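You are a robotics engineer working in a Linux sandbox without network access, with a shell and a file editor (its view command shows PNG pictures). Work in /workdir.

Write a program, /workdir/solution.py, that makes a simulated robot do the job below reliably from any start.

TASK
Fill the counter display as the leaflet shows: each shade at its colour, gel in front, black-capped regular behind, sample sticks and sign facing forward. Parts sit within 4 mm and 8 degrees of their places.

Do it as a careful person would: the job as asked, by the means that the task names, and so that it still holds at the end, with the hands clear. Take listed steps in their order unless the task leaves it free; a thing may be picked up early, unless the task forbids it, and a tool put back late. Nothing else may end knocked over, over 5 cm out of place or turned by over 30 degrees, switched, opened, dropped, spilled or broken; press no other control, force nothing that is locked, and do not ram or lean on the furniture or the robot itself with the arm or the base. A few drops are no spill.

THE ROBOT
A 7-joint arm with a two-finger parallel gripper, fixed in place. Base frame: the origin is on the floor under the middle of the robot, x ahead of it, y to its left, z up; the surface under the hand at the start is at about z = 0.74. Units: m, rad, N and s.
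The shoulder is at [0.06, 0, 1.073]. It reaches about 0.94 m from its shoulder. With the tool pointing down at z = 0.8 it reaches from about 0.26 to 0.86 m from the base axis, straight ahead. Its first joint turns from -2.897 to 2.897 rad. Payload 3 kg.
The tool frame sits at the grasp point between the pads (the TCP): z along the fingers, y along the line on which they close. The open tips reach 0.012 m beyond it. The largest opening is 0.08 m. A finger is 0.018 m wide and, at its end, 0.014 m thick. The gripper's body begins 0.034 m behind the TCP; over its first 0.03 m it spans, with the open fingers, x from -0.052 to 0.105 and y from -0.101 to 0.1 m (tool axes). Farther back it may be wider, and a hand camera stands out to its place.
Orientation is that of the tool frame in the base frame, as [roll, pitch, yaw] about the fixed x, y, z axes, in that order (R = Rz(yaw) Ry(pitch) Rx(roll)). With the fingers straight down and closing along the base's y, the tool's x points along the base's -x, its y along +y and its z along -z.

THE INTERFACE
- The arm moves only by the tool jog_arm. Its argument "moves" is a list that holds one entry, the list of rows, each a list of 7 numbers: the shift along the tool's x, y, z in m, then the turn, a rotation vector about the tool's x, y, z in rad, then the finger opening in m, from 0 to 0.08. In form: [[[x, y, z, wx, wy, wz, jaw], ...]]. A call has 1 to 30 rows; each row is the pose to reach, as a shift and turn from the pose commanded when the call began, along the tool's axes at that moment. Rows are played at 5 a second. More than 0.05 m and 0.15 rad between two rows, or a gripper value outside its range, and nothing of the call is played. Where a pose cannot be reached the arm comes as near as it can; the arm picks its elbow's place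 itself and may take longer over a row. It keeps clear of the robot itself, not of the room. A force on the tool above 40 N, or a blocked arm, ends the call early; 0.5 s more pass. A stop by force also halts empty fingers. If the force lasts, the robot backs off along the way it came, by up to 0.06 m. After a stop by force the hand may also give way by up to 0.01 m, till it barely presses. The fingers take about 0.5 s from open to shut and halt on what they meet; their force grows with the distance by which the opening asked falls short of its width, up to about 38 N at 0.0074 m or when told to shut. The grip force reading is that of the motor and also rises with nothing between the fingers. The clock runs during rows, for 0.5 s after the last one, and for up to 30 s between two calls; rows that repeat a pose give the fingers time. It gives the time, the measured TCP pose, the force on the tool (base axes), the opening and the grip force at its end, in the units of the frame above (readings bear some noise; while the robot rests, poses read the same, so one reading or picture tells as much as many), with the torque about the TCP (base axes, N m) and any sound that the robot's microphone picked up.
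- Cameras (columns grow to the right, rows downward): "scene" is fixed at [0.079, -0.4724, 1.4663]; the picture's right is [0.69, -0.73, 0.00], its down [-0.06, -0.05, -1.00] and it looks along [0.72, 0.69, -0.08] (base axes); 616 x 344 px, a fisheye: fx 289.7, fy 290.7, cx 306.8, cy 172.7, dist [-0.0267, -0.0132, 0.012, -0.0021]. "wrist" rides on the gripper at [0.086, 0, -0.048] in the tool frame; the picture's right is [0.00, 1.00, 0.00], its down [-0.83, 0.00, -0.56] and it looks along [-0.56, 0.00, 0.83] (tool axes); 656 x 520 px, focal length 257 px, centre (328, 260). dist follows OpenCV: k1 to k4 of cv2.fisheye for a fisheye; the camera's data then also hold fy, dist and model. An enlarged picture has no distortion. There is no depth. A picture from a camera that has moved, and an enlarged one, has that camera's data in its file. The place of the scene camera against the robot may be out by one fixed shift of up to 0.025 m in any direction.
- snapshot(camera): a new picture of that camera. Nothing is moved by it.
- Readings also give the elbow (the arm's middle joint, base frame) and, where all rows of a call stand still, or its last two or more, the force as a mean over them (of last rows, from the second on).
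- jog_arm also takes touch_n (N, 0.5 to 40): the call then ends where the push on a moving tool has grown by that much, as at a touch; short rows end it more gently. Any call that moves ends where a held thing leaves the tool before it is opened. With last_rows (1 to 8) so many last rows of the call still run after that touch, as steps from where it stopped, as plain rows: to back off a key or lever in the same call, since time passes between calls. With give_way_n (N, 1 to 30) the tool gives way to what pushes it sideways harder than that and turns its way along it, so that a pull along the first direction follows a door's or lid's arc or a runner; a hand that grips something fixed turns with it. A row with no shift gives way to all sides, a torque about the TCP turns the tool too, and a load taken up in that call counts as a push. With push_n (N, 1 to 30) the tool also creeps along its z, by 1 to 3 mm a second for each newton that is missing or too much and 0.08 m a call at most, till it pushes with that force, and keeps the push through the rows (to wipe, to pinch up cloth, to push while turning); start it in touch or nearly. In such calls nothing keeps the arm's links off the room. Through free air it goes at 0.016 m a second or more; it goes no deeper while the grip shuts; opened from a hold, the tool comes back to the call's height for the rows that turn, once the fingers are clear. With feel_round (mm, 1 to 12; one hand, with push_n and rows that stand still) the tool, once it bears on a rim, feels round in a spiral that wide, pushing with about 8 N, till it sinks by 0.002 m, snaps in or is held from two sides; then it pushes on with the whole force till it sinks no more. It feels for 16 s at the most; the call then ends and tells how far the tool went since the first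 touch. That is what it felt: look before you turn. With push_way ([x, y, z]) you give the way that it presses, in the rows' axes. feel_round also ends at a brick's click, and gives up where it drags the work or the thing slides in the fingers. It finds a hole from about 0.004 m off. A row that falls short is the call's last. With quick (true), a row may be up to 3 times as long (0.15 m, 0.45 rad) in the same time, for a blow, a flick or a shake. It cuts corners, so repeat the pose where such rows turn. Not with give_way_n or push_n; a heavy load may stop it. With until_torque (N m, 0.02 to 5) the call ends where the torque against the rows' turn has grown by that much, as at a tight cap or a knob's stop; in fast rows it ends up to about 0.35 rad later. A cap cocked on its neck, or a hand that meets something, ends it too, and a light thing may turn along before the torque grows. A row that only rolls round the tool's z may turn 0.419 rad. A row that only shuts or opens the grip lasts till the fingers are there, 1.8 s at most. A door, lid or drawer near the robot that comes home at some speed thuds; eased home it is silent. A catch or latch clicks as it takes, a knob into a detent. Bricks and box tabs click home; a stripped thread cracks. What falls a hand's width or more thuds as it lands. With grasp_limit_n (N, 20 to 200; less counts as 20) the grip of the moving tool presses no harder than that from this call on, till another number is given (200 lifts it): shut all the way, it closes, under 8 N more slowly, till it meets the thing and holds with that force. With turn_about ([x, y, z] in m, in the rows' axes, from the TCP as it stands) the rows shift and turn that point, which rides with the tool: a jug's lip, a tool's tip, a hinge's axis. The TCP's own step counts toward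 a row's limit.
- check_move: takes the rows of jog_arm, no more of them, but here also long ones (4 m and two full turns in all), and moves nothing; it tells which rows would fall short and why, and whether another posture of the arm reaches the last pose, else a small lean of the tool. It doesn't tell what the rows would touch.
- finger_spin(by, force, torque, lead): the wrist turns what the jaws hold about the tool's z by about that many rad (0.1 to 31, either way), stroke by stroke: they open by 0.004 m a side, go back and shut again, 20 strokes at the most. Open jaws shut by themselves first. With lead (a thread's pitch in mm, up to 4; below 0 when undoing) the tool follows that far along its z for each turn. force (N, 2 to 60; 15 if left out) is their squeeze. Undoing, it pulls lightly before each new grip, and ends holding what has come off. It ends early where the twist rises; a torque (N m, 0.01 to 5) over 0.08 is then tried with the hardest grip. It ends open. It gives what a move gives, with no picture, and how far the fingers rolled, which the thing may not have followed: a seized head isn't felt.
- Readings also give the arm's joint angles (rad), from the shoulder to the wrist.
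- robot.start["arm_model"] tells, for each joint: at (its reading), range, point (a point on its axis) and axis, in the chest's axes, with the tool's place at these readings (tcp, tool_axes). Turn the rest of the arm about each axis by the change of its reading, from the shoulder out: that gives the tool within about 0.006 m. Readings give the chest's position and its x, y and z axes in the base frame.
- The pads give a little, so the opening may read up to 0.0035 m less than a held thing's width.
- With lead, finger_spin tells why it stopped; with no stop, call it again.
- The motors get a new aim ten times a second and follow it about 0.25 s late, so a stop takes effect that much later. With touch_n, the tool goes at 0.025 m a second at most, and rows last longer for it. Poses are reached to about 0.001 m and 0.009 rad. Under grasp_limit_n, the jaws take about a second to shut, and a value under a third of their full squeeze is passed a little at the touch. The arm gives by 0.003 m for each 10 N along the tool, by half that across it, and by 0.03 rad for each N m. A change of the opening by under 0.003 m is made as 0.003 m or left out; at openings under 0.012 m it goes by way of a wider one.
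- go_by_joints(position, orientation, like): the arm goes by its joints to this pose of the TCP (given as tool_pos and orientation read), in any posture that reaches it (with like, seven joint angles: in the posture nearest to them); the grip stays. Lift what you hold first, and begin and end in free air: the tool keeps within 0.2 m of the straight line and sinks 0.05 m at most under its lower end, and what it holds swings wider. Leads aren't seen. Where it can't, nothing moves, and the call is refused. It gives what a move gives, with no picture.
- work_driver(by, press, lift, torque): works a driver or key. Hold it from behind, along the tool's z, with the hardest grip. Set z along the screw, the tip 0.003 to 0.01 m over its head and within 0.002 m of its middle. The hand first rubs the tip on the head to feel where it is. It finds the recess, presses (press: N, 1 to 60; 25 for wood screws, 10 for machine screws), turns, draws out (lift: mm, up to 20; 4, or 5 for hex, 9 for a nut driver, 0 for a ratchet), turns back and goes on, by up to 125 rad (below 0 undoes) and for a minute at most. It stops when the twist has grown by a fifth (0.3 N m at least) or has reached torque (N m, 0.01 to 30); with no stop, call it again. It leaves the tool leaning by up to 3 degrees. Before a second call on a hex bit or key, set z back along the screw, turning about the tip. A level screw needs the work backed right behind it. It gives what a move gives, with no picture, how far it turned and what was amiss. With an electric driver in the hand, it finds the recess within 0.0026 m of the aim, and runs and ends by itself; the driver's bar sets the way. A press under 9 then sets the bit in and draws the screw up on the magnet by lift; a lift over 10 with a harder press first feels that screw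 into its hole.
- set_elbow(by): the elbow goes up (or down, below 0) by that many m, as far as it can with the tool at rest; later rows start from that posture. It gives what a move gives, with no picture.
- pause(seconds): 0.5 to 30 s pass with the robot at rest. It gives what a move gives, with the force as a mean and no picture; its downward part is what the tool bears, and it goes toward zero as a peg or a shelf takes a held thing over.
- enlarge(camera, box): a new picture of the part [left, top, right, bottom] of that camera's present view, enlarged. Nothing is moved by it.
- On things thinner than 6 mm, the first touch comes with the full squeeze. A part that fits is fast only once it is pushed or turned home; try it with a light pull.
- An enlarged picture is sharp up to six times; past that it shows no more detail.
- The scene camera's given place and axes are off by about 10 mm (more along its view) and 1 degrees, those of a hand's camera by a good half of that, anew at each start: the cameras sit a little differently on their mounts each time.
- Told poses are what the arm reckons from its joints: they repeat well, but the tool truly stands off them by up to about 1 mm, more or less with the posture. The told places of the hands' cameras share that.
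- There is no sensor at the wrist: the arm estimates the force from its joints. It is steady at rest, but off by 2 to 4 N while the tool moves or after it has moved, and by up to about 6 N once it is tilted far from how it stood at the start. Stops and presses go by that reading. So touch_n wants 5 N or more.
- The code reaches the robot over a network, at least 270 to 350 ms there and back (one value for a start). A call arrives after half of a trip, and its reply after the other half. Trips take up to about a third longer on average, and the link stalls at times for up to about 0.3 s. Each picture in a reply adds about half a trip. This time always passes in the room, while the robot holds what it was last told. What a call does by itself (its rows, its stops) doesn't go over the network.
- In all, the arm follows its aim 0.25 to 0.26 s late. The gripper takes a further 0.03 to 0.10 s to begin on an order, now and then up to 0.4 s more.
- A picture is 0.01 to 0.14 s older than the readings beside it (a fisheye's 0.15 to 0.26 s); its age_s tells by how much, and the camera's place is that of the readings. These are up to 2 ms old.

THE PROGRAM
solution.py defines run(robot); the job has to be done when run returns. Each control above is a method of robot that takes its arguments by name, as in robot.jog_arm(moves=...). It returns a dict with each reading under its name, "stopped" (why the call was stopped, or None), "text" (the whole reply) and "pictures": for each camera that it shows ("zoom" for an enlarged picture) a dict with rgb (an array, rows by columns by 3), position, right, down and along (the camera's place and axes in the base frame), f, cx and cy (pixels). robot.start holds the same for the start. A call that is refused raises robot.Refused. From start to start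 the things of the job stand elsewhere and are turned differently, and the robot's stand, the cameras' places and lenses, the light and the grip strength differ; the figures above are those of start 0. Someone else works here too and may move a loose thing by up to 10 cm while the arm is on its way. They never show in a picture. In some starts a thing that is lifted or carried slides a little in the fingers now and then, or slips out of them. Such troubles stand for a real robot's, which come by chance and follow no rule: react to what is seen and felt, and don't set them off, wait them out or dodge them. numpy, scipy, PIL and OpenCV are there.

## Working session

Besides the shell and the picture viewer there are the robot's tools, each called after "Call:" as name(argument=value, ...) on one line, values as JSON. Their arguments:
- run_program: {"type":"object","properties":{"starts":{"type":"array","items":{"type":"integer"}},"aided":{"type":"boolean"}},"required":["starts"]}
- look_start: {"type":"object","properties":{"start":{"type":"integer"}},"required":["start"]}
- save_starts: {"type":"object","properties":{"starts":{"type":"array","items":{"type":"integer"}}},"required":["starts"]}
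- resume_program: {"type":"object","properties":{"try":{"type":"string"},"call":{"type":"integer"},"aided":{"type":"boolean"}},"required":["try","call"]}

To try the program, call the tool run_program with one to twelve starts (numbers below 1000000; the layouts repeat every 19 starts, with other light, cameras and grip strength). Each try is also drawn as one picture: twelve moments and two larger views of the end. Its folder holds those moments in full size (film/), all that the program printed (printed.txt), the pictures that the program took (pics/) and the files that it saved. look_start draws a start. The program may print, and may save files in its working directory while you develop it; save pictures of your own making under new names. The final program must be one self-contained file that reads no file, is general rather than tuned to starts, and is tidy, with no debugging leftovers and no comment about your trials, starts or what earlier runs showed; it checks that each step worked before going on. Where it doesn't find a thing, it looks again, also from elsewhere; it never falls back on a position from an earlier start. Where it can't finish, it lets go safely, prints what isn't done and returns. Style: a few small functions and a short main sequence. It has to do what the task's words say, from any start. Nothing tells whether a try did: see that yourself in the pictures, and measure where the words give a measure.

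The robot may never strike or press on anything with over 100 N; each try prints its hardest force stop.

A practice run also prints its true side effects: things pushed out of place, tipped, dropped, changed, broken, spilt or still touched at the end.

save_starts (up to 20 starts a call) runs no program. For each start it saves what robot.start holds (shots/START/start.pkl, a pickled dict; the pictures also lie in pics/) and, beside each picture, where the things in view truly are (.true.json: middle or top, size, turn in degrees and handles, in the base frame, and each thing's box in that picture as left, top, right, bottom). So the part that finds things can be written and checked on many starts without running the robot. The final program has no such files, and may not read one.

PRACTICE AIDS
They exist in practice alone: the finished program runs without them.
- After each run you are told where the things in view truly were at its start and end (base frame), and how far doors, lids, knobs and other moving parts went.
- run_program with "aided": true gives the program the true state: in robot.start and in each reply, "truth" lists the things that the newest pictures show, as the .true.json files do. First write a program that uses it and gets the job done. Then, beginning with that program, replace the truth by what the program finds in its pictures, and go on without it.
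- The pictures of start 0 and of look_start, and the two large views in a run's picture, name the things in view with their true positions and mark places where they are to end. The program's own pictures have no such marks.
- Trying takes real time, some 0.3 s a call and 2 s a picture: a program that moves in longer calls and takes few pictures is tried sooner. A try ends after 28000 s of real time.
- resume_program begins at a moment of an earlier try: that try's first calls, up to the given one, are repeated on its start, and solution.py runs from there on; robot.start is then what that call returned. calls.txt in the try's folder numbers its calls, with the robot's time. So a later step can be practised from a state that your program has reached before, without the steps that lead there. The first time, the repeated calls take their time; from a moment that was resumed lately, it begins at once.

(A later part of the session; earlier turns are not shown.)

```bash
cd /workdir/dev; cat p/70_job.py
```

```text
# ---------------------------------------------------------------- the job

# Places of the hand over the board, with heading and tilt: to calibrate the camera, and to see the counter.
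CALIBRATION = [((0, 0, 0.25), 1.4, 0), ((0, 0, 0.25), -1.4, 0), ((0, -0.06, 0.22), 0, 0.5)]
FRONT = ((0, -0.08, 0.3), 0, 0.2)
SURVEY = [FRONT, ((-0.22, -0.13, 0.27), 0, 0), ((-0.29, 0.02, 0.27), 0.2, 0),
          ((0.22, -0.13, 0.27), 0, 0), ((0.27, -0.02, 0.27), -0.4, 0.1)]
FARTHER = [((0.3, -0.18, 0.27), -1.3, 0), ((0.05, -0.17, 0.25), 0, -0.3), ((-0.3, -0.15, 0.27), 1.3, 0),
           ((-0.1, 0.1, 0.28), 1.4, 0), ((0.05, 0.05, 0.28), -1.2, 0.2)]
REVIEW = SURVEY[1::2] + [FRONT]
# Offsets along and across the row at which a foot is tried on its hole, in units of the hole's play.
TRIES = [(0, 0), (0, -1), (0, 1), (0, 0), (1, -2), (-1, 2), (0, 0), (-1, -1), (1, 1), (0, 0), (0, -3), (0, 3),
         (0, 0), (0, -5), (0, 5), (0, 0), (2, 0), (-2, 0), (0, 0), (0, -7), (0, 7), (0, 0), (0, -4), (0, 4),
         (0, 0), (0, -9), (0, 9), (0, 0), (0, -2), (0, 2)]
YAWS = np.arange(24) * np.pi / 12
HOVER = 0.05


class Scene:
    """What is known of the counter, the display and the parts."""

    def __init__(self):
        self.display, self.rack, self.counter = Thing("display"), Thing("rack"), None
        self.sign = Thing("sign")
        self.parts = [self.sign] + [Thing(kind, shade) for kind in ("stick", "regular", "gel") for shade in SHADES]

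    def others(self, *leave_out):
        return [thing for thing in [self.display] + self.parts if thing.pose is not None and thing not in leave_out]

    def relief(self, *leave_out):
        return Relief(self.counter, self.others(*leave_out))

    def seat(self, part):
        y, rim, depth = ROWS[part.kind]
        return self.display.pose @ shift(COLUMN.get(part.shade, 0) * MM, y * MM, (rim - depth) * MM)

    def calibrate(self, views):
        """Learns the camera's true place on the hand, and its colour cast, from the display."""
        display, eye = self.display, views[0].eye
        eye.error = np.eye(4)
        sights = [(view.told[:3, :3], place) for view in views[:4] if (place := spot_display(view, display)) is not None]
        if len(sights) < 2:
            return False
        # Each view puts the display off by the camera's shift, turned as the camera was.
        terms = np.vstack([np.c_[np.eye(3)[:, :2], -axes] for axes, _ in sights])
        x = np.linalg.lstsq(terms, np.ravel([place[:3, 3] - COUNTER_Z * UP for _, place in sights]), rcond=None)[0]
        eye.error, display.pose = shift(*x[2:]), along((*x[:2], COUNTER_Z), UP, sights[0][1][:3, 0])
        eye.gain = colour_cast(views, display)
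        for view in views:
            view.develop()
        display.pose, share = fit(views, display, display.pose, (10, 10, 6, 0.1, 0.1, 2),
                                  reaches=(10, 8, 6, 4, 3, 2, 1, 1), calibrate=True)
        #D note('display', mmdeg(display.pose), share, 'eye', mmdeg(eye.error), 'from', x[2:] * 1000); keep('cal', views, [display])
        return share > 0.6

    def check(self, holder, views):
        """Tells whether the views show the display or the rack where it was, and refines its pose."""
        doubt = (1.5, 1.5, 0.7, 0.2, 0.2, 0.4) if holder is self.display else (1.5, 1.5, 0.2, 0.03, 0.03, 0.1)
        place, share = fit(views, holder, holder.pose, doubt, self.others(holder), reaches=(3, 2, 1, 1))
        if share < 0.7 and holder is self.display:
            wider = fit(views, holder, holder.pose, doubt, self.others(holder), reaches=(10, 7, 4, 2, 1, 1))
            place, share = max((place, share), wider, key=lambda pair: pair[1])
        #D note(' ', holder.kind, share, mmdeg(inv(holder.pose) @ place)[:3])
        if share > 0.4:
            holder.pose = place
        return share > 0.4

    def check_seat(self, views, part):
        """Notes whether the views show the part home in its hole; gives the pose in which they show it there."""
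        seat = self.seat(part)
        place, share = refit(views, part, seat, self.counter, self.others(part))
        off = carry(inv(seat) @ place, part.middle) - part.middle
        part.seated = share > 0.42 and norm(off) < 5.5 * MM and lean_of(place) < rad(7)
        part.askew = part.seated and part is self.sign and lean_of(place) > rad(1.9)
        #D if part.seated or share > 0.3: note('  seat', part.name, part.seated, share, off * 1000, mmdeg(inv(seat) @ place)[3:])
        return place if part.seated or share > 0.6 else None

    def update(self, views):
        """Maps the counter and finds the display and every part."""
        display = self.display
        if not self.check(display, views):
            display.pose = next((place for view in views if (place := spot_display(view, display)) is not None), display.pose)
            self.check(display, views)
        if self.rack.pose is None:  # it is fixed to the board on which the display first stands
            self.rack.pose = display.pose
        self.counter = Counter(self.rack.pose, views)
        for part in self.parts:
            place = self.check_seat(views, part) if part.tried else None
            if place is None:
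                place, match = find(views, part, self.counter, self.others(part))
                #D if match < 0.62 or lean_of(place) > 0.2 or (part.pose is not None and not alike(part.pose, place, 0.005, 4)): note('  found', part.name, match, None if place is None else mmdeg(inv(self.counter.frame) @ place))
                place = place if match > 0.5 else None
            part.sighted(place)
        #D keep('survey', views, self.others())

    def spots(self, shoulder, avoid=()):
        """Free, level places on the counter or the board within easy reach, each with a cost."""
        counter = self.counter
        edges = cv2.morphologyEx(counter.board, cv2.MORPH_GRADIENT, disc(CELL)) > 0
        taken = np.vstack([counter.grid[(self.relief().heights + counter.fringe > 0.012) | edges][::5], *avoid])
        found = []
        for x, y in itertools.product(np.arange(-0.32, 0.41, 0.04), np.arange(-0.24, 0.01, 0.04)):
            place = counter.frame @ shift(x, y)
            room, reach = norm(taken[:, :2] - place[:2, 3], axis=1).min(), norm(place[:2, 3] - shoulder[:2])
            if room > 0.055:
                found.append((raised(place, counter.floor(place[:3, 3]) - place[2, 3]),
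                              20 * max(0.11 - room, 0) + 10 * max(abs(reach - 0.54) - 0.04, 0)))
        return sorted(found, key=lambda pair: pair[1])[:8]

    def in_rack(self, part, place):
        return not part.bottle and lean_of(place) < STANDS and carry(inv(self.rack.pose), place[:3, 3])[1] > 0.13


class Hand:
    """Taking, carrying and placing one part at a time."""

    def __init__(self, arm, scene):
        self.arm, self.scene = arm, scene
        self.part = self.grip = self.origin = None  # what is held, its pose in the tool's frame, and where it was
        self.span = 0.0  # the opening at which it was gripped
        self.shunned = []  # tool poses at which taking a part failed

    def way(self, start, end, part=None, grip=None):
        hand = hand_points(0.034 if part else round(max(self.arm.width, self.arm.jaw), 3))
        if part:
            hand = np.vstack([hand, carry(grip, crust(*zip(part.points.min(0) / MM, part.points.max(0) / MM)))])
        return route(self.arm, self.scene.relief(part), start, end, hand, 0.012 if part else 0.016)

    def travel(self, target):
        corners = self.way(self.arm.aim, target, self.part, self.grip) if self.scene.counter else [target]
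        self.arm.go(*corners, step=0.03 if self.part else 0.04, rest=2)

    def holding(self):
        return self.part is not None and self.arm.width > 0.6 * self.span

    def bring(self, place, **options):
        """Moves the held part to a pose; gives how high above it the foot ends."""
        self.arm.move(place @ inv(self.grip), **options)
        if not self.holding():
            raise Trouble(f"the {self.part.name} slipped out")
        return (self.arm.pose @ self.grip - place)[2, 3]

    def last_look(self, part):
        """Refines the pose of a part from above it; tells whether it has hardly moved."""
        scene, view = self.scene, self.arm.look(carry(part.pose, part.points), 0.02)
        place, share = refit([view], part, part.pose, scene.counter, scene.others(part))
        if share < 0.6 and lean_of(part.pose) > STANDS:  # it may have rolled
            rolled = refit([view], part, climb([view], part, part.pose), scene.counter, scene.others(part))
            place, share = max((place, share), rolled, key=lambda pair: pair[1])
        #D note('  look', share, mmdeg(inv(part.pose) @ place)); keep('look', [view], [part], place=place)
        if share < 0.45:
            raise Trouble(f"the {part.name} is not where it was")
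        moved, part.pose = np.abs(spine(part, place) - spine(part, part.pose)).max(), place
        return moved < 6 * MM

    def take(self, part, grasp):
        """Picks a part up; tells whether it was still near enough for this grasp."""
        arm = self.arm
        self.shunned.append(part.pose @ grasp.tool)
        arm.jaw = grasp.width + GAP_TO_TAKE
        self.travel(raised(part.pose @ grasp.tool, HOVER))
        if not self.last_look(part):
            self.shunned.pop()
            return False
        tool = part.pose @ grasp.tool
        arm.go(raised(tool, HOVER - 5 * MM), rest=3)
        if not arm.move(raised(tool, grasp.dip / 4), step=0.005, touch_n=9):
            #D note('  blocked', mmdeg(inv(tool) @ arm.pose), arm.force, arm.stopped[:30])
            raise Trouble(f"the hand met something on its way to the {part.name}")
        if grasp.dip:
            arm.move(raised(tool, -grasp.dip), step=MM, touch_n=6)
            #D note('  dip', (arm.pose - tool)[2, 3] * 1000, arm.force, bool(arm.stopped))
            grasp = grasp_at(inv(part.pose) @ raised(tool, (arm.pose - tool)[2, 3]), grasp.width / MM, 0)
            arm.grip(0, grasp_limit_n=20)
        arm.grip(0, grasp_limit_n=200)
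        #D note('  grip', arm.width * 1000, arm.force, arm.joints)
        if abs(arm.width - grasp.width + MM) > min(4 * MM, 0.5 * grasp.width):
            raise Trouble(f"the fingers missed the {part.name}")
        self.part, self.grip, self.origin, self.span, self.shunned = part, inv(grasp.hold), part.pose, arm.width, []
        part.seated = part.laid = False
        return True

    def drag(self, stick, tool, way):
        """Presses the shut fingertips lightly on a lying stick and draws it along."""
        arm = self.arm
        arm.jaw, stick.seen = 0, False
        self.travel(raised(tool, HOVER))
        arm.go(raised(tool, 4 * MM), step=0.005, touch_n=9)
        arm.move(raised(tool, -16 * MM), step=MM, touch_n=6)
        #D note('  press', (arm.pose - tool)[2, 3] * 1000, arm.force, bool(arm.stopped))
        arm.move(way @ raised(arm.aim, -1.5 * MM), step=0.004, pressing=True, touch_n=15)
        #D note('  dragged', (arm.pose - tool)[:3, 3] * 1000, arm.force, bool(arm.stopped))
        arm.go(raised(arm.aim, HOVER), step=0.02)

    def corner(self):
        """The x of the held sign's end that is under the camera."""
        return 0.12 * np.sign(self.grip[0, 0])

    def measure(self, *also):
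        """Fits the held part in a new view that also shows these points."""
        part = self.part
        shown = [(self.corner(), 0, z) for z in (0, part.length)] if part.kind == "sign" else part.points
        view = self.arm.look(np.vstack([carry(self.arm.pose @ self.grip, shown), *also]), 0.008)
        best = view.tool @ self.grip, 0.4
        for pitch in (0,) if part.kind == "sign" else (0, 8, -8, 18, -18):
            if best[1] < 0.65:
                found = fit([view], part, view.tool @ turn(y=rad(pitch)) @ self.grip, (3, 0.5, 3, 0.4, 4, 0.4),
                            pivot=view.tool, reaches=(10, 6, 4, 3, 2, 1, 1))
                best = max(best, (found[0], found[1] - 0.1 * bool(pitch)), key=lambda pair: pair[1])
        #D note('  held', best[1], mmdeg(inv(view.tool) @ best[0] @ inv(self.grip)))
        part.pose = best[0]
        if part.kind == "stick":  # its foot, which has to meet the slot, has the last word
            part.pose = fit([view], Thing("foot"), part.pose, (0.05, 0.05, 0.05, 0.4, 4, 0.05), (), view.tool, (10, 6, 3, 2, 1))[0]
        #D if part.kind == "stick": note('  foot', mmdeg(inv(best[0]) @ part.pose)[:3])
        self.grip = inv(view.tool) @ part.pose
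        #D keep('held', [view], [part, self.scene.display])
        return view

    def release(self):
        part, self.part = self.part, None
        part.pose = self.arm.pose @ self.grip
        self.arm.grip(max(self.arm.width + GAP_TO_LEAVE + MM, 0.014))
        self.withdraw(part)

    def withdraw(self, part):
        """Lifts the open fingers off a part; round the sign they first all but shut, which leaves it upright."""
        if part.kind == "sign":
            self.arm.grip(4.5 * MM)
        self.arm.go(raised(self.arm.aim, HOVER), step=0.005 if part.kind == "sign" else 0.02, rest=2)

    def set_down(self, goal):
        self.travel(raised(goal, 0.02) @ inv(self.grip))
        self.part.laid, self.part.seen = lean_of(goal) > 0.5, self.part.bottle  # a stick has to be found again
        if self.part.bottle and not self.part.laid:
            self.measure()
        self.bring(raised(goal, 0.008), step=0.01)
        short = self.bring(raised(goal, -0.01), step=1.5 * MM, touch_n=6)
        #D note('  set down', short * 1000 - 10)
        self.release()

    def tipped(self, mouth, outward, depth, tilt):
        """The held sign's pose with its near corner down in the slot and its far corner up."""
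        side = np.sign(self.corner())
        return (raised(mouth, -depth * MM) @ shift(self.corner() + side * outward * MM)
                @ turn(y=side * rad(tilt)) @ shift(-self.corner()))

    def enter(self, mouth):
        """Tries the held part's foot on a hole and lowers it to the bottom; tells whether it got there."""
        sign, depth = self.part.kind == "sign", ROWS[self.part.kind][2] * MM
        first = self.tipped(mouth, -5, 0, 4) if sign else mouth
        self.bring(raised(first, 4 * MM), step=0.01, rest=2)
        short = self.bring(raised(first, -3 * MM), step=MM, rest=2, pressing=True)
        #D note('  try end', mmdeg(inv(first) @ self.arm.pose @ self.grip), self.arm.force)
        if short > 1.5 * MM:
            return False
        if not sign:
            short = self.bring(raised(mouth, -depth - 5 * MM), step=MM, touch_n=7)
            #D note('  bottom', mmdeg(inv(mouth) @ self.arm.pose @ self.grip), self.arm.force)
            return short < 9 * MM
        # With the near corner against the end of the slot, the far corner clears the other end.
        for stage in ((-5, 12, 4), (3, 12, 4), (3, 16, 0.5), (0, 17, 0)):
            short = self.bring(self.tipped(mouth, *stage), step=MM, angle=0.006, touch_n=14, pressing=True)
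            #D note('  stage', stage, mmdeg(inv(self.tipped(mouth, *stage)) @ self.arm.pose @ self.grip), self.arm.force, self.arm.stopped and 'STOP')
            if short > 4 * MM:
                return False
        return True

    def slot_in(self, holder, mouth):
        """Puts the held part into a hole, looking again and shifting a little while it won't go in."""
        part, mouth = self.part, inv(holder.pose) @ mouth
        play, hover = (1.0 if part.bottle else 0.35) * MM, 0.04 if part.kind == "stick" else 0.014
        above = self.tipped(mouth, -5, hover / -MM, 4) if part.kind == "sign" else raised(mouth, hover)
        self.travel(holder.pose @ above @ inv(self.grip))
        for x, y in TRIES:
            if not (x or y) or part.kind == "sign":
                self.bring(holder.pose @ above, step=0.01, rest=2)
                beside = mouth[:3, 3] + [(-0.06, -0.03, 0), (0.06, -0.03, 0)]
                view = self.measure(*carry(holder.pose, beside[:2 * (part.kind != "sign")]))
                if not self.scene.check(holder, [view]) and holder.kind == "display":
                    raise Trouble("the display is not where it was")
            if self.enter(holder.pose @ shift(x * play, y * play) @ mouth):
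                return self.release()
            lowest = carry(self.arm.aim @ self.grip, part.points)[:, 2].min()
            self.arm.move(raised(self.arm.aim, (holder.pose @ mouth)[2, 3] + 7 * MM - lowest), step=0.004)
        raise Trouble(f"the {part.name} does not go in")

    def insert(self, goal):
        part, scene = self.part, self.scene
        part.tried = True
        self.slot_in(scene.display, raised(goal, ROWS[part.kind][2] * MM))
        self.inspect(part)

    def inspect(self, part):
        scene = self.scene
        if part.kind == "sign":
            self.travel(hand_at(scene.display.pose, *FRONT))
        view = self.arm.look(carry(scene.seat(part), part.points))
        part.sighted(scene.check_seat([view], part))
        #D keep('seat', [view], [part])

    def straighten(self, sign):
        """Stands the sign upright again where it leans in its slot."""
        arm, scene, relief = self.arm, self.scene, self.scene.relief(sign)
        grasp = min(standing_grasps(sign), key=lambda g: g.cost + awkwardness(arm, relief, scene.seat(sign) @ g.tool, 0.03))
        #D note('straighten')
        self.travel(raised(scene.seat(sign) @ grasp.tool, HOVER))
        arm.grip(0.03)
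        scene.check(scene.display, [arm.look(carry(scene.seat(sign), sign.points))])
        arm.go(scene.seat(sign) @ grasp.tool, step=0.005, rest=2, touch_n=9)
        self.withdraw(sign)
        self.inspect(sign)

    def park(self, goal):
        rack = self.scene.rack
        self.slot_in(rack, along((*goal[:2, 3], rack.pose[2, 3] + RACK_SLOTS[0][2] * MM), UP, goal[:3, 0]))

    def let_go(self):
        """Puts back what is still held, or at least lowers it onto what is under it, and clears the hand."""
        arm = self.arm
        if self.part:
            arm.grip(0)
        with contextlib.suppress(Trouble):
            if self.holding():
                (self.park if self.scene.in_rack(self.part, self.origin) else self.set_down)(self.origin)
        if self.part and arm.width > 0.7 * MM:
            arm.move(raised(arm.aim, COUNTER_Z - arm.aim[2, 3]), step=0.004, touch_n=6)
        if self.part:
            self.part.pose, self.part = None, None
        if arm.jaw == 0:
            arm.grip(arm.width + GAP_TO_TAKE)
        arm.rise(0.24)


class Job:
    """Looks, and decides what to move where."""

    def __init__(self, robot):
        self.arm, self.scene = Arm(robot), Scene()
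        self.hand = Hand(self.arm, self.scene)

    def views_from(self, stops):
        scene, views = self.scene, []
        for stop in stops:
            with contextlib.suppress(Trouble):
                self.hand.travel(hand_at(scene.counter.frame if scene.counter else scene.display.pose, *stop))
            if self.arm.jaw < 0.08:
                self.arm.grip(0.08)
            views.append(self.arm.look())
        return views

    def get_bearings(self):
        """Swings round until the display is in view, calibrates the camera on it and finds the parts."""
        arm, scene = self.arm, self.scene
        azimuth = np.arctan2(*arm.pose[1::-1, 3])
        for swing in (None, 0, -0.5, 0.5, -1, 1, -1.5, 1.5):
            if swing is not None:
                arm.move(hand_at(turn(z=azimuth + swing - np.pi / 2), (0, 0.44, COUNTER_Z + 0.34)))
            scene.display.pose = spot_display(arm.look(), scene.display)
            if scene.display.pose is not None:
                views = self.views_from(CALIBRATION + SURVEY)
                if scene.calibrate(views):
                    scene.update(views)
                    if not all(part.seen for part in scene.parts):
                        scene.update(views + self.views_from(FARTHER))
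                    return True
        return False

    def survey(self, stops):
        self.unwind()
        self.scene.update(self.views_from(stops))

    def unwind(self):
        """Brings a wound arm back into its usual posture, in front of the display."""
        arm, rest = self.arm, hand_at(self.scene.counter.frame, (0, -0.1, 0.32))
        if arm.wound():
            way = self.hand.way(arm.aim, rest)
            if not (arm.reaches(*way) and arm.move(*way, rest=2)):
                arm.swing_up(HEADROOM)
            arm.unwind(rest)

    def moves(self, part, avoid=()):
        """The moves that would bring a part on, the most direct first: grasps, goals and how to finish.

        With points to avoid, a standing part is only set aside.
        """
        arm, scene, hand = self.arm, self.scene, self.hand
        spots, ahead, lean = scene.spots(arm.shoulder, avoid), scene.display.pose[:3, 1], lean_of(part.pose)

        def seats(grasp):
            goals = [scene.seat(part) @ turn(z=yaw) for yaw in (YAWS if part.bottle else [0])]
            return [(goal, part.bottle * (1 + (goal @ grasp.hold)[:3, 0] @ ahead)) for goal in goals]

        def standing(_):
            return [(spot @ turn(z=yaw), cost) for spot, cost in spots for yaw in YAWS[::2]]

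        def toppling(_):
            """A stick that lay on its face is left leaning over backward, to sink onto its back."""
            return [(place @ shift(y=-0.05) @ turn(x=rad(-10)), cost) for place, cost in standing(_)]

        def lying(grasp):
            return [(laid_down(part, grasp, spot), cost) for spot, cost in spots]

        if lean < 0.5:
            yield standing_grasps(part), *((standing, hand.set_down) if len(avoid) else (seats, hand.insert))
        if part.kind == "sign" or scene.in_rack(part, part.pose) or (part.bottle and lean < STANDS):
            return
        if part.bottle:
            yield lying_grasps(part, True), standing, hand.set_down
        else:
            yield lying_grasps(part, True), *((toppling, hand.set_down) if np.cos(roll_of(part)) < -0.5 else (seats, hand.insert))
        if not part.laid:
            yield lying_grasps(part, False), lying, hand.set_down

    def choose(self, part, grasps, goals, ignored=()):
        """The best grasp and goal that the arm can follow, or None."""
        arm, hand, shunned = self.arm, self.hand, [] if ignored else list(self.hand.shunned)
        for grasp, goal in itertools.islice(plans(arm, self.scene.relief(part, *ignored), part, grasps, goals, shunned), 12):
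            take, leave = part.pose @ grasp.tool, goal @ grasp.hold
            there = hand.way(arm.aim, raised(take, HOVER)) + [take]
            if arm.reaches(*there, *hand.way(take, raised(leave, 0.03), part, inv(grasp.hold)), leave):
                return grasp, goal
            shunned.append(leave if arm.reaches(*there) else take)
        return None

    def advance(self, part, avoid=()):
        """Makes one move with a part; tells whether there was room for one."""
        self.unwind()
        for grasps, goals, finish in self.moves(part, avoid):
            plan = self.choose(part, grasps, goals)
            if plan:
                if self.hand.take(part, plan[0]):
                    finish(plan[1])
                return True
        return False

    def make_room(self, part, even_seated):
        """Sets aside a bottle that is in the way of the part's next move."""
        bottles = [other for other in self.scene.others(part) if other.bottle and (even_seated or not other.seated)]
        for grasps, goals, _ in self.moves(part):
            plan = self.choose(part, grasps, goals, bottles)
            if plan:
                grasp, goal = plan
                hand = hand_points(grasp.width + GAP_TO_TAKE)
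                ends = [self.arm.points(tool, hand) for tool in (part.pose @ grasp.tool, goal @ grasp.hold)]
                swept = np.vstack([points[points[:, 2] < points[:, 2].min() + 0.1] for points in ends])
                bottles.sort(key=lambda other: norm(swept[:, None] - spine(other, other.pose), axis=2).min())
                #D note('make room', [other.name for other in bottles[:3]])
                return any(self.advance(other, swept) for other in bottles[:3])
        return False

    def draw_out(self, part):
        """Drags a lying stick that the fingers can't get round toward the counter's front."""
        arm, frame, relief = self.arm, self.scene.counter.frame, self.scene.relief(part)
        if part.kind != "stick" or abs(part.pose[2, 2]) > 0.5 or carry(inv(frame) @ part.pose, part.middle)[1] < -0.15:
            return False
        way = shift(*-0.05 * frame[:3, 1])
        choices = [(cost + awkwardness(arm, relief, tool, 0) + awkwardness(arm, relief, way @ tool, 0), tool)
                   for tool, cost in presses(part, frame)]
        for cost, tool in sorted(choices, key=lambda pair: pair[0])[:6]:
            if cost < np.inf and arm.reaches(*self.hand.way(arm.aim, raised(tool, HOVER)), tool, way @ tool):
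                #D note('drag', part.name, cost, brief(inv(frame) @ tool))
                self.hand.drag(part, tool, way)
                return True
        return False

    def fill(self, part):
        """Gets one part into its place, by as many moves as that takes."""
        for _ in range(16):
            try:
                if not part.seen:
                    self.survey(SURVEY + FARTHER)
                if part.askew:
                    return self.hand.straighten(part)
                if part.seated or not part.seen or self.scene.sign.pose is None:  # no way is safe near an unseen sign
                    #D if not part.seated: note('GIVE UP (unseen)', part.name)
                    return
                if not (self.advance(part) or self.make_room(part, False) or self.draw_out(part) or self.make_room(part, True)):
                    #D note('GIVE UP', part.name)
                    self.hand.shunned, part.laid = [], False
                    return
            except (Trouble, self.arm.robot.Refused) as trouble:
                print(f"{part.name}: {trouble}")
                #D note('TROUBLE', str(trouble)[:150]); keep('trouble', [self.arm.look()], [])
                self.hand.let_go()
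                part.seen = False


def run(robot):
    job = Job(robot)
    left = job.scene.parts
    for _ in range(3 if job.get_bearings() else 0):
        for kind in ROWS:
            for part in 2 * [part for part in left if part.kind == kind]:
                job.fill(part)
        job.survey(REVIEW)
        left = [part for part in job.scene.parts if part.askew or not part.seated]
        if not left:
            break
    print("Not done: " + ", ".join(part.name for part in left) if left else "The display is filled.")
```

```bash
cd /workdir/dev; cat p/50_arm.py p/60_plan.py
```

```text
# ---------------------------------------------------------------- the arm

class Trouble(Exception):
    """A step did not go as planned."""


def hand_at(frame, position, heading=0.0, tilt=0.0):
    """A tool pose in a frame.  Heading 0 looks along the frame's y; tilt swings the fingers that way."""
    return frame @ shift(*position) @ turn(z=heading) @ turn(x=tilt) @ along((0, 0, 0), -UP, (0, -1, 0))


def wrist_range(angle):
    return (angle + rad(135)) % (2 * np.pi) - rad(135)


def heading_of(tool):
    """The hand's heading, counted so that going from one to another keeps the wrist in its range."""
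    radial = np.arctan2(tool[1, 3], tool[0, 3])
    return radial + wrist_range(np.arctan2(-tool[0, 1], tool[1, 1]) - radial)


def path(corners, step=0.04, angle=0.12, rest=0):
    """Evenly spaced poses from corner to corner, without the first; each corner is held for some rows."""
    poses = []
    for start, end in zip(corners, corners[1:]):
        spin, way = heading_of(end) - heading_of(start), end[:3, 3] - start[:3, 3]
        swing = to_vector(inv(start) @ turn(z=-spin) @ end)[3:]
        count = int(max(norm(way) / step, (abs(spin) + norm(swing)) / angle)) + 1
        poses += [pose(start[:3, 3] + way * s, (turn(z=spin * s) @ start @ turn(*swing * s))[:3, :3])
                  for s in np.arange(1, count + 1) / count] + [end] * rest
    return poses


class Arm:
    """The robot's controls, in poses of the base frame."""

    def __init__(self, robot):
        self.robot, self.jaw = robot, 0.08
        self.read(robot.start)
        self.aim, self.eye = self.pose, Eye(self.pose, robot.start["pictures"]["wrist"])
        self.shoulder = np.add(robot.start["chest position"], robot.start["arm_model"]["point"][0])

    def read(self, reply):
        self.pose = pose(reply["tool_pos"], Rotation.from_euler("xyz", reply["orientation"]).as_matrix())
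        self.width, self.force, self.stopped = reply["width"], np.array(reply["wrist_force"]), reply["stopped"]
        self.joints = np.array(reply["joint angles"])

    def rows(self, poses):
        rows = np.array([np.r_[to_vector(inv(self.aim) @ p), self.jaw] for p in poses])
        for before, row in zip(rows[:, 3:6], rows[1:, 3:6]):  # turns are counted on past half a turn
            row[:] = min(row, row - 2 * np.pi * unit(row), key=lambda vector: norm(vector - before))
        return [rows.tolist()]

    def move(self, *targets, step=0.04, angle=0.12, rest=1, pressing=False, **options):
        """Goes through the poses; tells whether nothing stopped it."""
        poses = path([self.aim, *targets], step, angle, rest)
        for k in range(0, len(poses), 25):
            part = poses[k:k + 25]
            self.read(self.robot.jog_arm(moves=self.rows(part), **options))
            off = to_vector(inv(part[-1]) @ self.pose)
            if norm(off[:3]) > 8 * MM or norm(off[3:]) > 0.06:
                self.stopped = self.stopped or "it fell short"
            # The servo's steady offset is taken into the aim, but only half of its scatter.
            trust = 1 if self.stopped else 0 if pressing else 1 if norm(off[:3]) > 1.5 * MM else 0.5
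            self.aim = part[-1] @ from_vector(off * trust)
            if self.stopped:
                return False
        return True

    def go(self, *targets, **options):
        if not self.move(*targets, **options):
            raise Trouble(f"the arm was stopped ({self.stopped})")

    def grip(self, jaw, **options):
        self.jaw = float(np.clip(jaw, 0, 0.08))
        self.read(self.robot.jog_arm(moves=self.rows([self.aim] * 3), **options))

    def rise(self, height):
        return self.move(raised(self.aim, max(COUNTER_Z + height - self.aim[2, 3], 0)))

    def wound(self):
        """Whether the elbow has wandered off to the side, or the wrist has flipped over."""
        return abs(self.joints[2]) > 0.8 or abs(self.joints[4]) > 1.5

    def swing_up(self, height):
        """Raises the hand by the shoulder alone, which works even with the wrist at its stops."""
        reach = self.aim[:3, 3] - self.shoulder
        angle = max(COUNTER_Z + height - self.aim[2, 3], 0) / norm(reach[:2])
        swings = np.outer((0.5, 1), unit(np.cross(reach, UP)) * angle)
        self.move(*(shift(*self.shoulder) @ turn(*swing) @ shift(*-self.shoulder) @ self.aim for swing in swings), rest=0)

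    def unwind(self, rest):
        """Goes by the joints to a pose in free air, into the posture with the elbow up."""
        like = [np.arctan2(*(rest[:3, 3] - self.shoulder)[1::-1]), *self.robot.start["joint angles"][1:6], 0]
        orientation = Rotation.from_matrix(rest[:3, :3]).as_euler("xyz")
        #D note('unwind', self.joints)
        with contextlib.suppress(self.robot.Refused):
            self.read(self.robot.go_by_joints(position=rest[:3, 3].tolist(), orientation=orientation.tolist(),
                                              like=list(map(float, like))))
            self.aim = self.pose
        #D note('   to', self.joints, mmdeg(inv(rest) @ self.pose))

    def reaches(self, *targets):
        poses = path([self.aim, *targets], 0.3, 0.9)[:30]
        verdict = self.robot.check_move(moves=self.rows(poses))["text"]
        #D if "would fall short" in verdict: note('  short:', len(poses), verdict[:330].replace('\n', ' '), self.joints)
        return "would fall short" not in verdict

    def wrist(self, tool):
        """Where the forearm meets the wrist, and the forearm's way from there with the elbow up."""
        flange = carry(tool, (0, 0, -0.207))
        centre = flange + 0.088 * along(flange, tool[:3, 2], self.shoulder - flange)[:3, 0]
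        line, length = along(centre, unit(self.shoulder - centre), UP), norm(self.shoulder - centre)
        bend = np.arccos(np.clip((0.0476 + length ** 2) / (0.7856 * length), -1, 1)) + 0.2
        return line @ turn(y=bend)

    def points(self, tool, hand):
        """The hand's points at this pose, and points under the wrist and forearm."""
        belly = carry(self.wrist(tool), BELLY) - 0.06 * UP
        return np.vstack([carry(tool, hand), belly])

    def strain(self, tool):
        """How awkward a pose is: stretched or cramped, near the end of the wrist's turn, or bent back."""
        wrist = self.wrist(tool)
        stretch, local = norm(wrist[:3, 3] - self.shoulder), inv(tool) @ wrist
        twists = np.array([np.arctan2(local[1, 3], local[0, 3]), heading_of(tool) - np.arctan2(tool[1, 3], tool[0, 3])])
        twist = np.abs(wrist_range(twists) - rad(45)).max()
        bent = np.arctan2(local[:2, 2] @ unit(local[:2, 3]), -local[2, 2])
        if stretch > 0.716 or twist > rad(158):
            return np.inf
        return (2 * ramp(stretch, 0.68, 0.716) ** 2 + 2 * ramp(stretch, 0.36, 0.26)
                + ramp(twist, rad(125), rad(158)) + 2 * ramp(bent, 0.25, -0.6))

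    def look(self, points=None, margin=0.012):
        """A new view: the whole picture, or enlarged round these points."""
        if points is None:
            return View(self.eye, self.robot.snapshot(camera="wrist")["pictures"]["wrist"], self.width)
        lens = self.robot.start["pictures"]["wrist"]
        size = np.array(lens["rgb"].shape[1::-1])
        local = carry(inv(self.pose @ self.eye.on_tool @ self.eye.error), points)
        depth = np.maximum(local[:, 2:], 0.02)
        spots, room = local[:, :2] / depth * lens["f"] + [lens["cx"], lens["cy"]], margin / depth * lens["f"]
        low, high = np.maximum((spots - room).min(0), 0), np.minimum((spots + room).max(0), size)
        half = np.clip(np.max((high - low) / size), 1 / 6, 0.9) * size / 2
        middle = np.clip((low + high) / 2, half, size - half)
        window = [int(round(v)) for v in (*(middle - half), *(middle + half))]
        return View(self.eye, self.robot.enlarge(camera="wrist", box=window)["pictures"]["zoom"], self.width)



# ---------------------------------------------------------------- choosing grasps and ways

# The tool's pose in the part's frame as the fingers close, and once they have lined the part up.
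# For a thin part, the fingers go on down by as much as dip, till they touch what it lies on.
Grasp = namedtuple("Grasp", "tool hold width cost dip")
GAP_TO_TAKE, GAP_TO_LEAVE = 12 * MM, 4 * MM
HEADROOM = 0.28  # the height of the TCP up to which the wrist passes under the shelf on the wall


class Relief:
    """The heights of all that stands on the counter."""

    def __init__(self, counter, things):
        self.counter, self.grown = counter, {}
        self.heights = counter.draw(counter.clutter.copy(), counter.frame, board_shape())
        for thing in things:
            counter.draw(self.heights, thing.pose, steps_shape() if thing.kind == "display" else thing.pieces)

    def lifts(self, points, margins):
        """For each margin, how far the points must rise to clear everything by that much."""
        cells, z = self.counter.cells(points)
        columns, rows = np.rint(cells).astype(int).T
        for margin in margins:
            if margin not in self.grown:
                grown = cv2.dilate(self.heights, disc(margin))
                self.grown[margin] = grown + np.where(grown > 0.01, margin, 1.5 * MM)
            yield np.max(self.grown[margin][rows, columns] - z)

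    def crowding(self, points):
        """A cost that grows as the points near something, or reach into the fringe."""
        tight = [lift > 0 for lift in self.lifts(points, (0, 2 * MM, 4 * MM, 8 * MM, 14 * MM))]
        cells, z = self.counter.cells(points)
        columns, rows = np.rint(cells).astype(int).T
        return np.inf if tight[0] else np.dot(tight[1:], (1.5, 0.8, 0.4, 0.2)) + 0.05 * np.sum(self.counter.fringe[rows, columns] > z)


def awkwardness(arm, relief, tool, opening):
    strain = arm.strain(tool)
    return strain + relief.crowding(arm.points(tool, hand_points(opening))) if strain < np.inf else strain


def grasp_at(tool, width, cost, dip=0):
    """A grasp; the closing fingers centre the part's axis between them and turn it square to them."""
    axis, point = tool[2, :3], carry(inv(tool), UP * tool[2, 3])
    squared = shift(point[0], 0, point[2]) @ turn(*np.cross(axis, unit(axis * (1, 0, 1)))) @ shift(*-point)
    return Grasp(tool, tool @ inv(squared), width * MM, cost, dip * MM)


def standing_grasps(thing):
    if thing.kind == "sign":
        # Near one end, so that the camera looks down that edge at the foot's corner.
        return [grasp_at(hand_at(np.eye(4), (side * 0.075, 0, 0.126), side * np.pi / 2, rad(tilt)), 3, abs(tilt) / 30)
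                for side in (-1, 1) for tilt in (0, 10, 20, -10)]
    if thing.kind == "stick":
        return [grasp_at(hand_at(np.eye(4), (0, 0, at * MM), 0, rad(tilt)), 12, abs(tilt - 20) / 30 + (at - 89) / 5)
                for at, tilt in [(89, tilt) for tilt in range(10, 56, 5)] + [(95, 10)]]
    return [grasp_at(hand_at(np.eye(4), (0, 0, thing.length - 0.010), rad(heading), rad(tilt)), 19, abs(tilt - 8) / 40)
            for heading in range(0, 360, 15) for tilt in range(-32, 49, 8)]


def roll_of(thing):
    """The turn about a lying part's axis to its level frame; for a stick, to the nearest of its four sides."""
    roll = np.arctan2(*(inv(thing.pose) @ level_frame(thing.pose))[1::-1, 0])
    return roll if thing.bottle else np.round(roll / rad(90)) * rad(90)


def lying_grasps(thing, to_stand):
    """Grasps across a lying part: slanting over its top end to stand it up, or any that shifts it."""
    level, dips = turn(z=roll_of(thing)), not thing.bottle and abs(thing.pose[2, 2]) < 0.5
    ups, rolls, skews = np.arange(1, 15, 1.5) if dips else range(0, 11, 2), (0,), (0,)
    if thing.bottle:
        places, ups, rolls, skews = [(thing.length - 0.015, 19), (0.015, 33)], (0, 3, 6, 9), range(-24, 25, 8), (0, -15, 15)
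    elif abs(level[0, 0]) > 0.5:
        places = [(at * MM, 12) for at in (92, 62, 35, 12)]
    else:  # a stick on its edge
        places = [(at * MM, 2.5) for at in (35, 12) if not to_stand]
    choices = (places[:1], (0,), (40, 45, 50), (0,), (0,)) if to_stand else (places, (0, 1), range(45, 136, 15), rolls, skews)
    grasps = []
    for (at, width), flip, slant, roll, skew, up in itertools.product(*choices, ups):
        up += dips * (12 * np.sin(rad(slant)) + 9 * abs(np.cos(rad(slant))) - 12)  # slanting tips reach lower
        tool = hand_at(level @ shift(0, -up * MM, at) @ turn(y=rad(skew)), (0, 0, 0), rad(roll), rad(slant)) @ turn(z=flip * np.pi)
        cost = up / 10 + abs(roll) / 24 + abs(skew) / 10 + (0 if to_stand else abs(slant - 90) / 90)
        grasps.append(grasp_at(tool, width, cost, dips * min(up, 12)))
    return grasps


def presses(stick, frame):
    """Poses, each with a cost, that put the shut fingertips just over a lying stick."""
    for at, heading, tilt in itertools.product((25, 40, 10, 60, 85), range(0, 360, 30), (0, 15, 30)):
        point = pose(carry(stick.pose, UP * at * MM), frame[:3, :3])
        tip = shift(9 * MM * bool(tilt), 0, 12 * MM)
        yield hand_at(point, (0, 0, 4 * MM), rad(heading), rad(tilt)) @ inv(tip), abs(at - 30) / 30 + tilt / 15


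def laid_down(thing, grasp, spot):
    """A lying part's pose on a spot, with its top end to the arm's left, from where it is easily stood up."""
    axis, roll = carry(turn(z=rad(100)), unit(spot[:3, 3] * (1, 1, 0))), roll_of(thing)
    face_up = 0 if thing.bottle else rad(25) * np.sin(roll)  # so that a stick on its edge sinks onto its back
    place = along(spot[:3, 3], axis, np.cross(axis, UP)) @ turn(z=face_up - roll) @ shift(*-thing.middle)
    lowest = min(carry(place, thing.points)[:, 2].min(), carry(place @ grasp.hold, hand_points(grasp.width + GAP_TO_LEAVE))[:, 2].min() - 2 * MM)
    return raised(place, spot[2, 3] - lowest)


def plans(arm, relief, thing, grasps, goals, shunned):
    """Pairs of a grasp and a goal that suit the arm and leave room at both ends, the best first."""
    ticket = itertools.count()
    queue = sorted((grasp.cost, next(ticket), grasp, None, False) for grasp in grasps)
    while queue and queue[0][0] < np.inf:
        total, _, grasp, goal, ready = heapq.heappop(queue)
        tools = [thing.pose @ grasp.tool] + ([] if goal is None else [goal @ grasp.hold])
        if any(alike(tool, old) for tool in tools for old in shunned):
            continue
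        if ready:
            #D note(thing.name, total, 'take', brief(inv(relief.counter.frame) @ tools[0]), 'leave', brief(inv(relief.counter.frame) @ tools[1]))
            yield grasp, goal
            continue
        total += awkwardness(arm, relief, tools[-1], grasp.width + (GAP_TO_TAKE if goal is None else GAP_TO_LEAVE))
        if total < np.inf:
            for place, extra in goals(grasp) if goal is None else [(goal, 0)]:
                heapq.heappush(queue, (total + extra, next(ticket), grasp, place, goal is not None))


def route(arm, relief, start, end, hand, margin):
    """The corners of a clear way: up over the height of any bottle, across (maybe round by the front) and down."""
    level = min(max(start[2, 3], end[2, 3]), COUNTER_Z + HEADROOM)
    first, last = raised(start, level - start[2, 3]), raised(end, level - end[2, 3])
    frame, ways = relief.counter.frame, []
    for front in (None, 0.0, -0.15):
        corners = [first, last]
        if front is not None:
            corners[1:1] = [shift(*frame[:3, 1] * min(front - carry(inv(frame), p[:3, 3])[1], 0)) @ p for p in corners]
        points = np.vstack([arm.points(p, hand) for p in [first] + path(corners, 0.015)])
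        lift = max(*relief.lifts(points, [margin]), COUNTER_Z + 0.1 - points[:, 2].min(), 0)
        ways.append((lift + 0.02 * (front is not None), [raised(p, lift) for p in corners] + [end]))
    corners = [start] + min(ways, key=lambda way: way[0])[1]
    return [corner for before, corner in zip(corners, corners[1:]) if corner is end or not alike(before, corner, MM, 0.01)]
```

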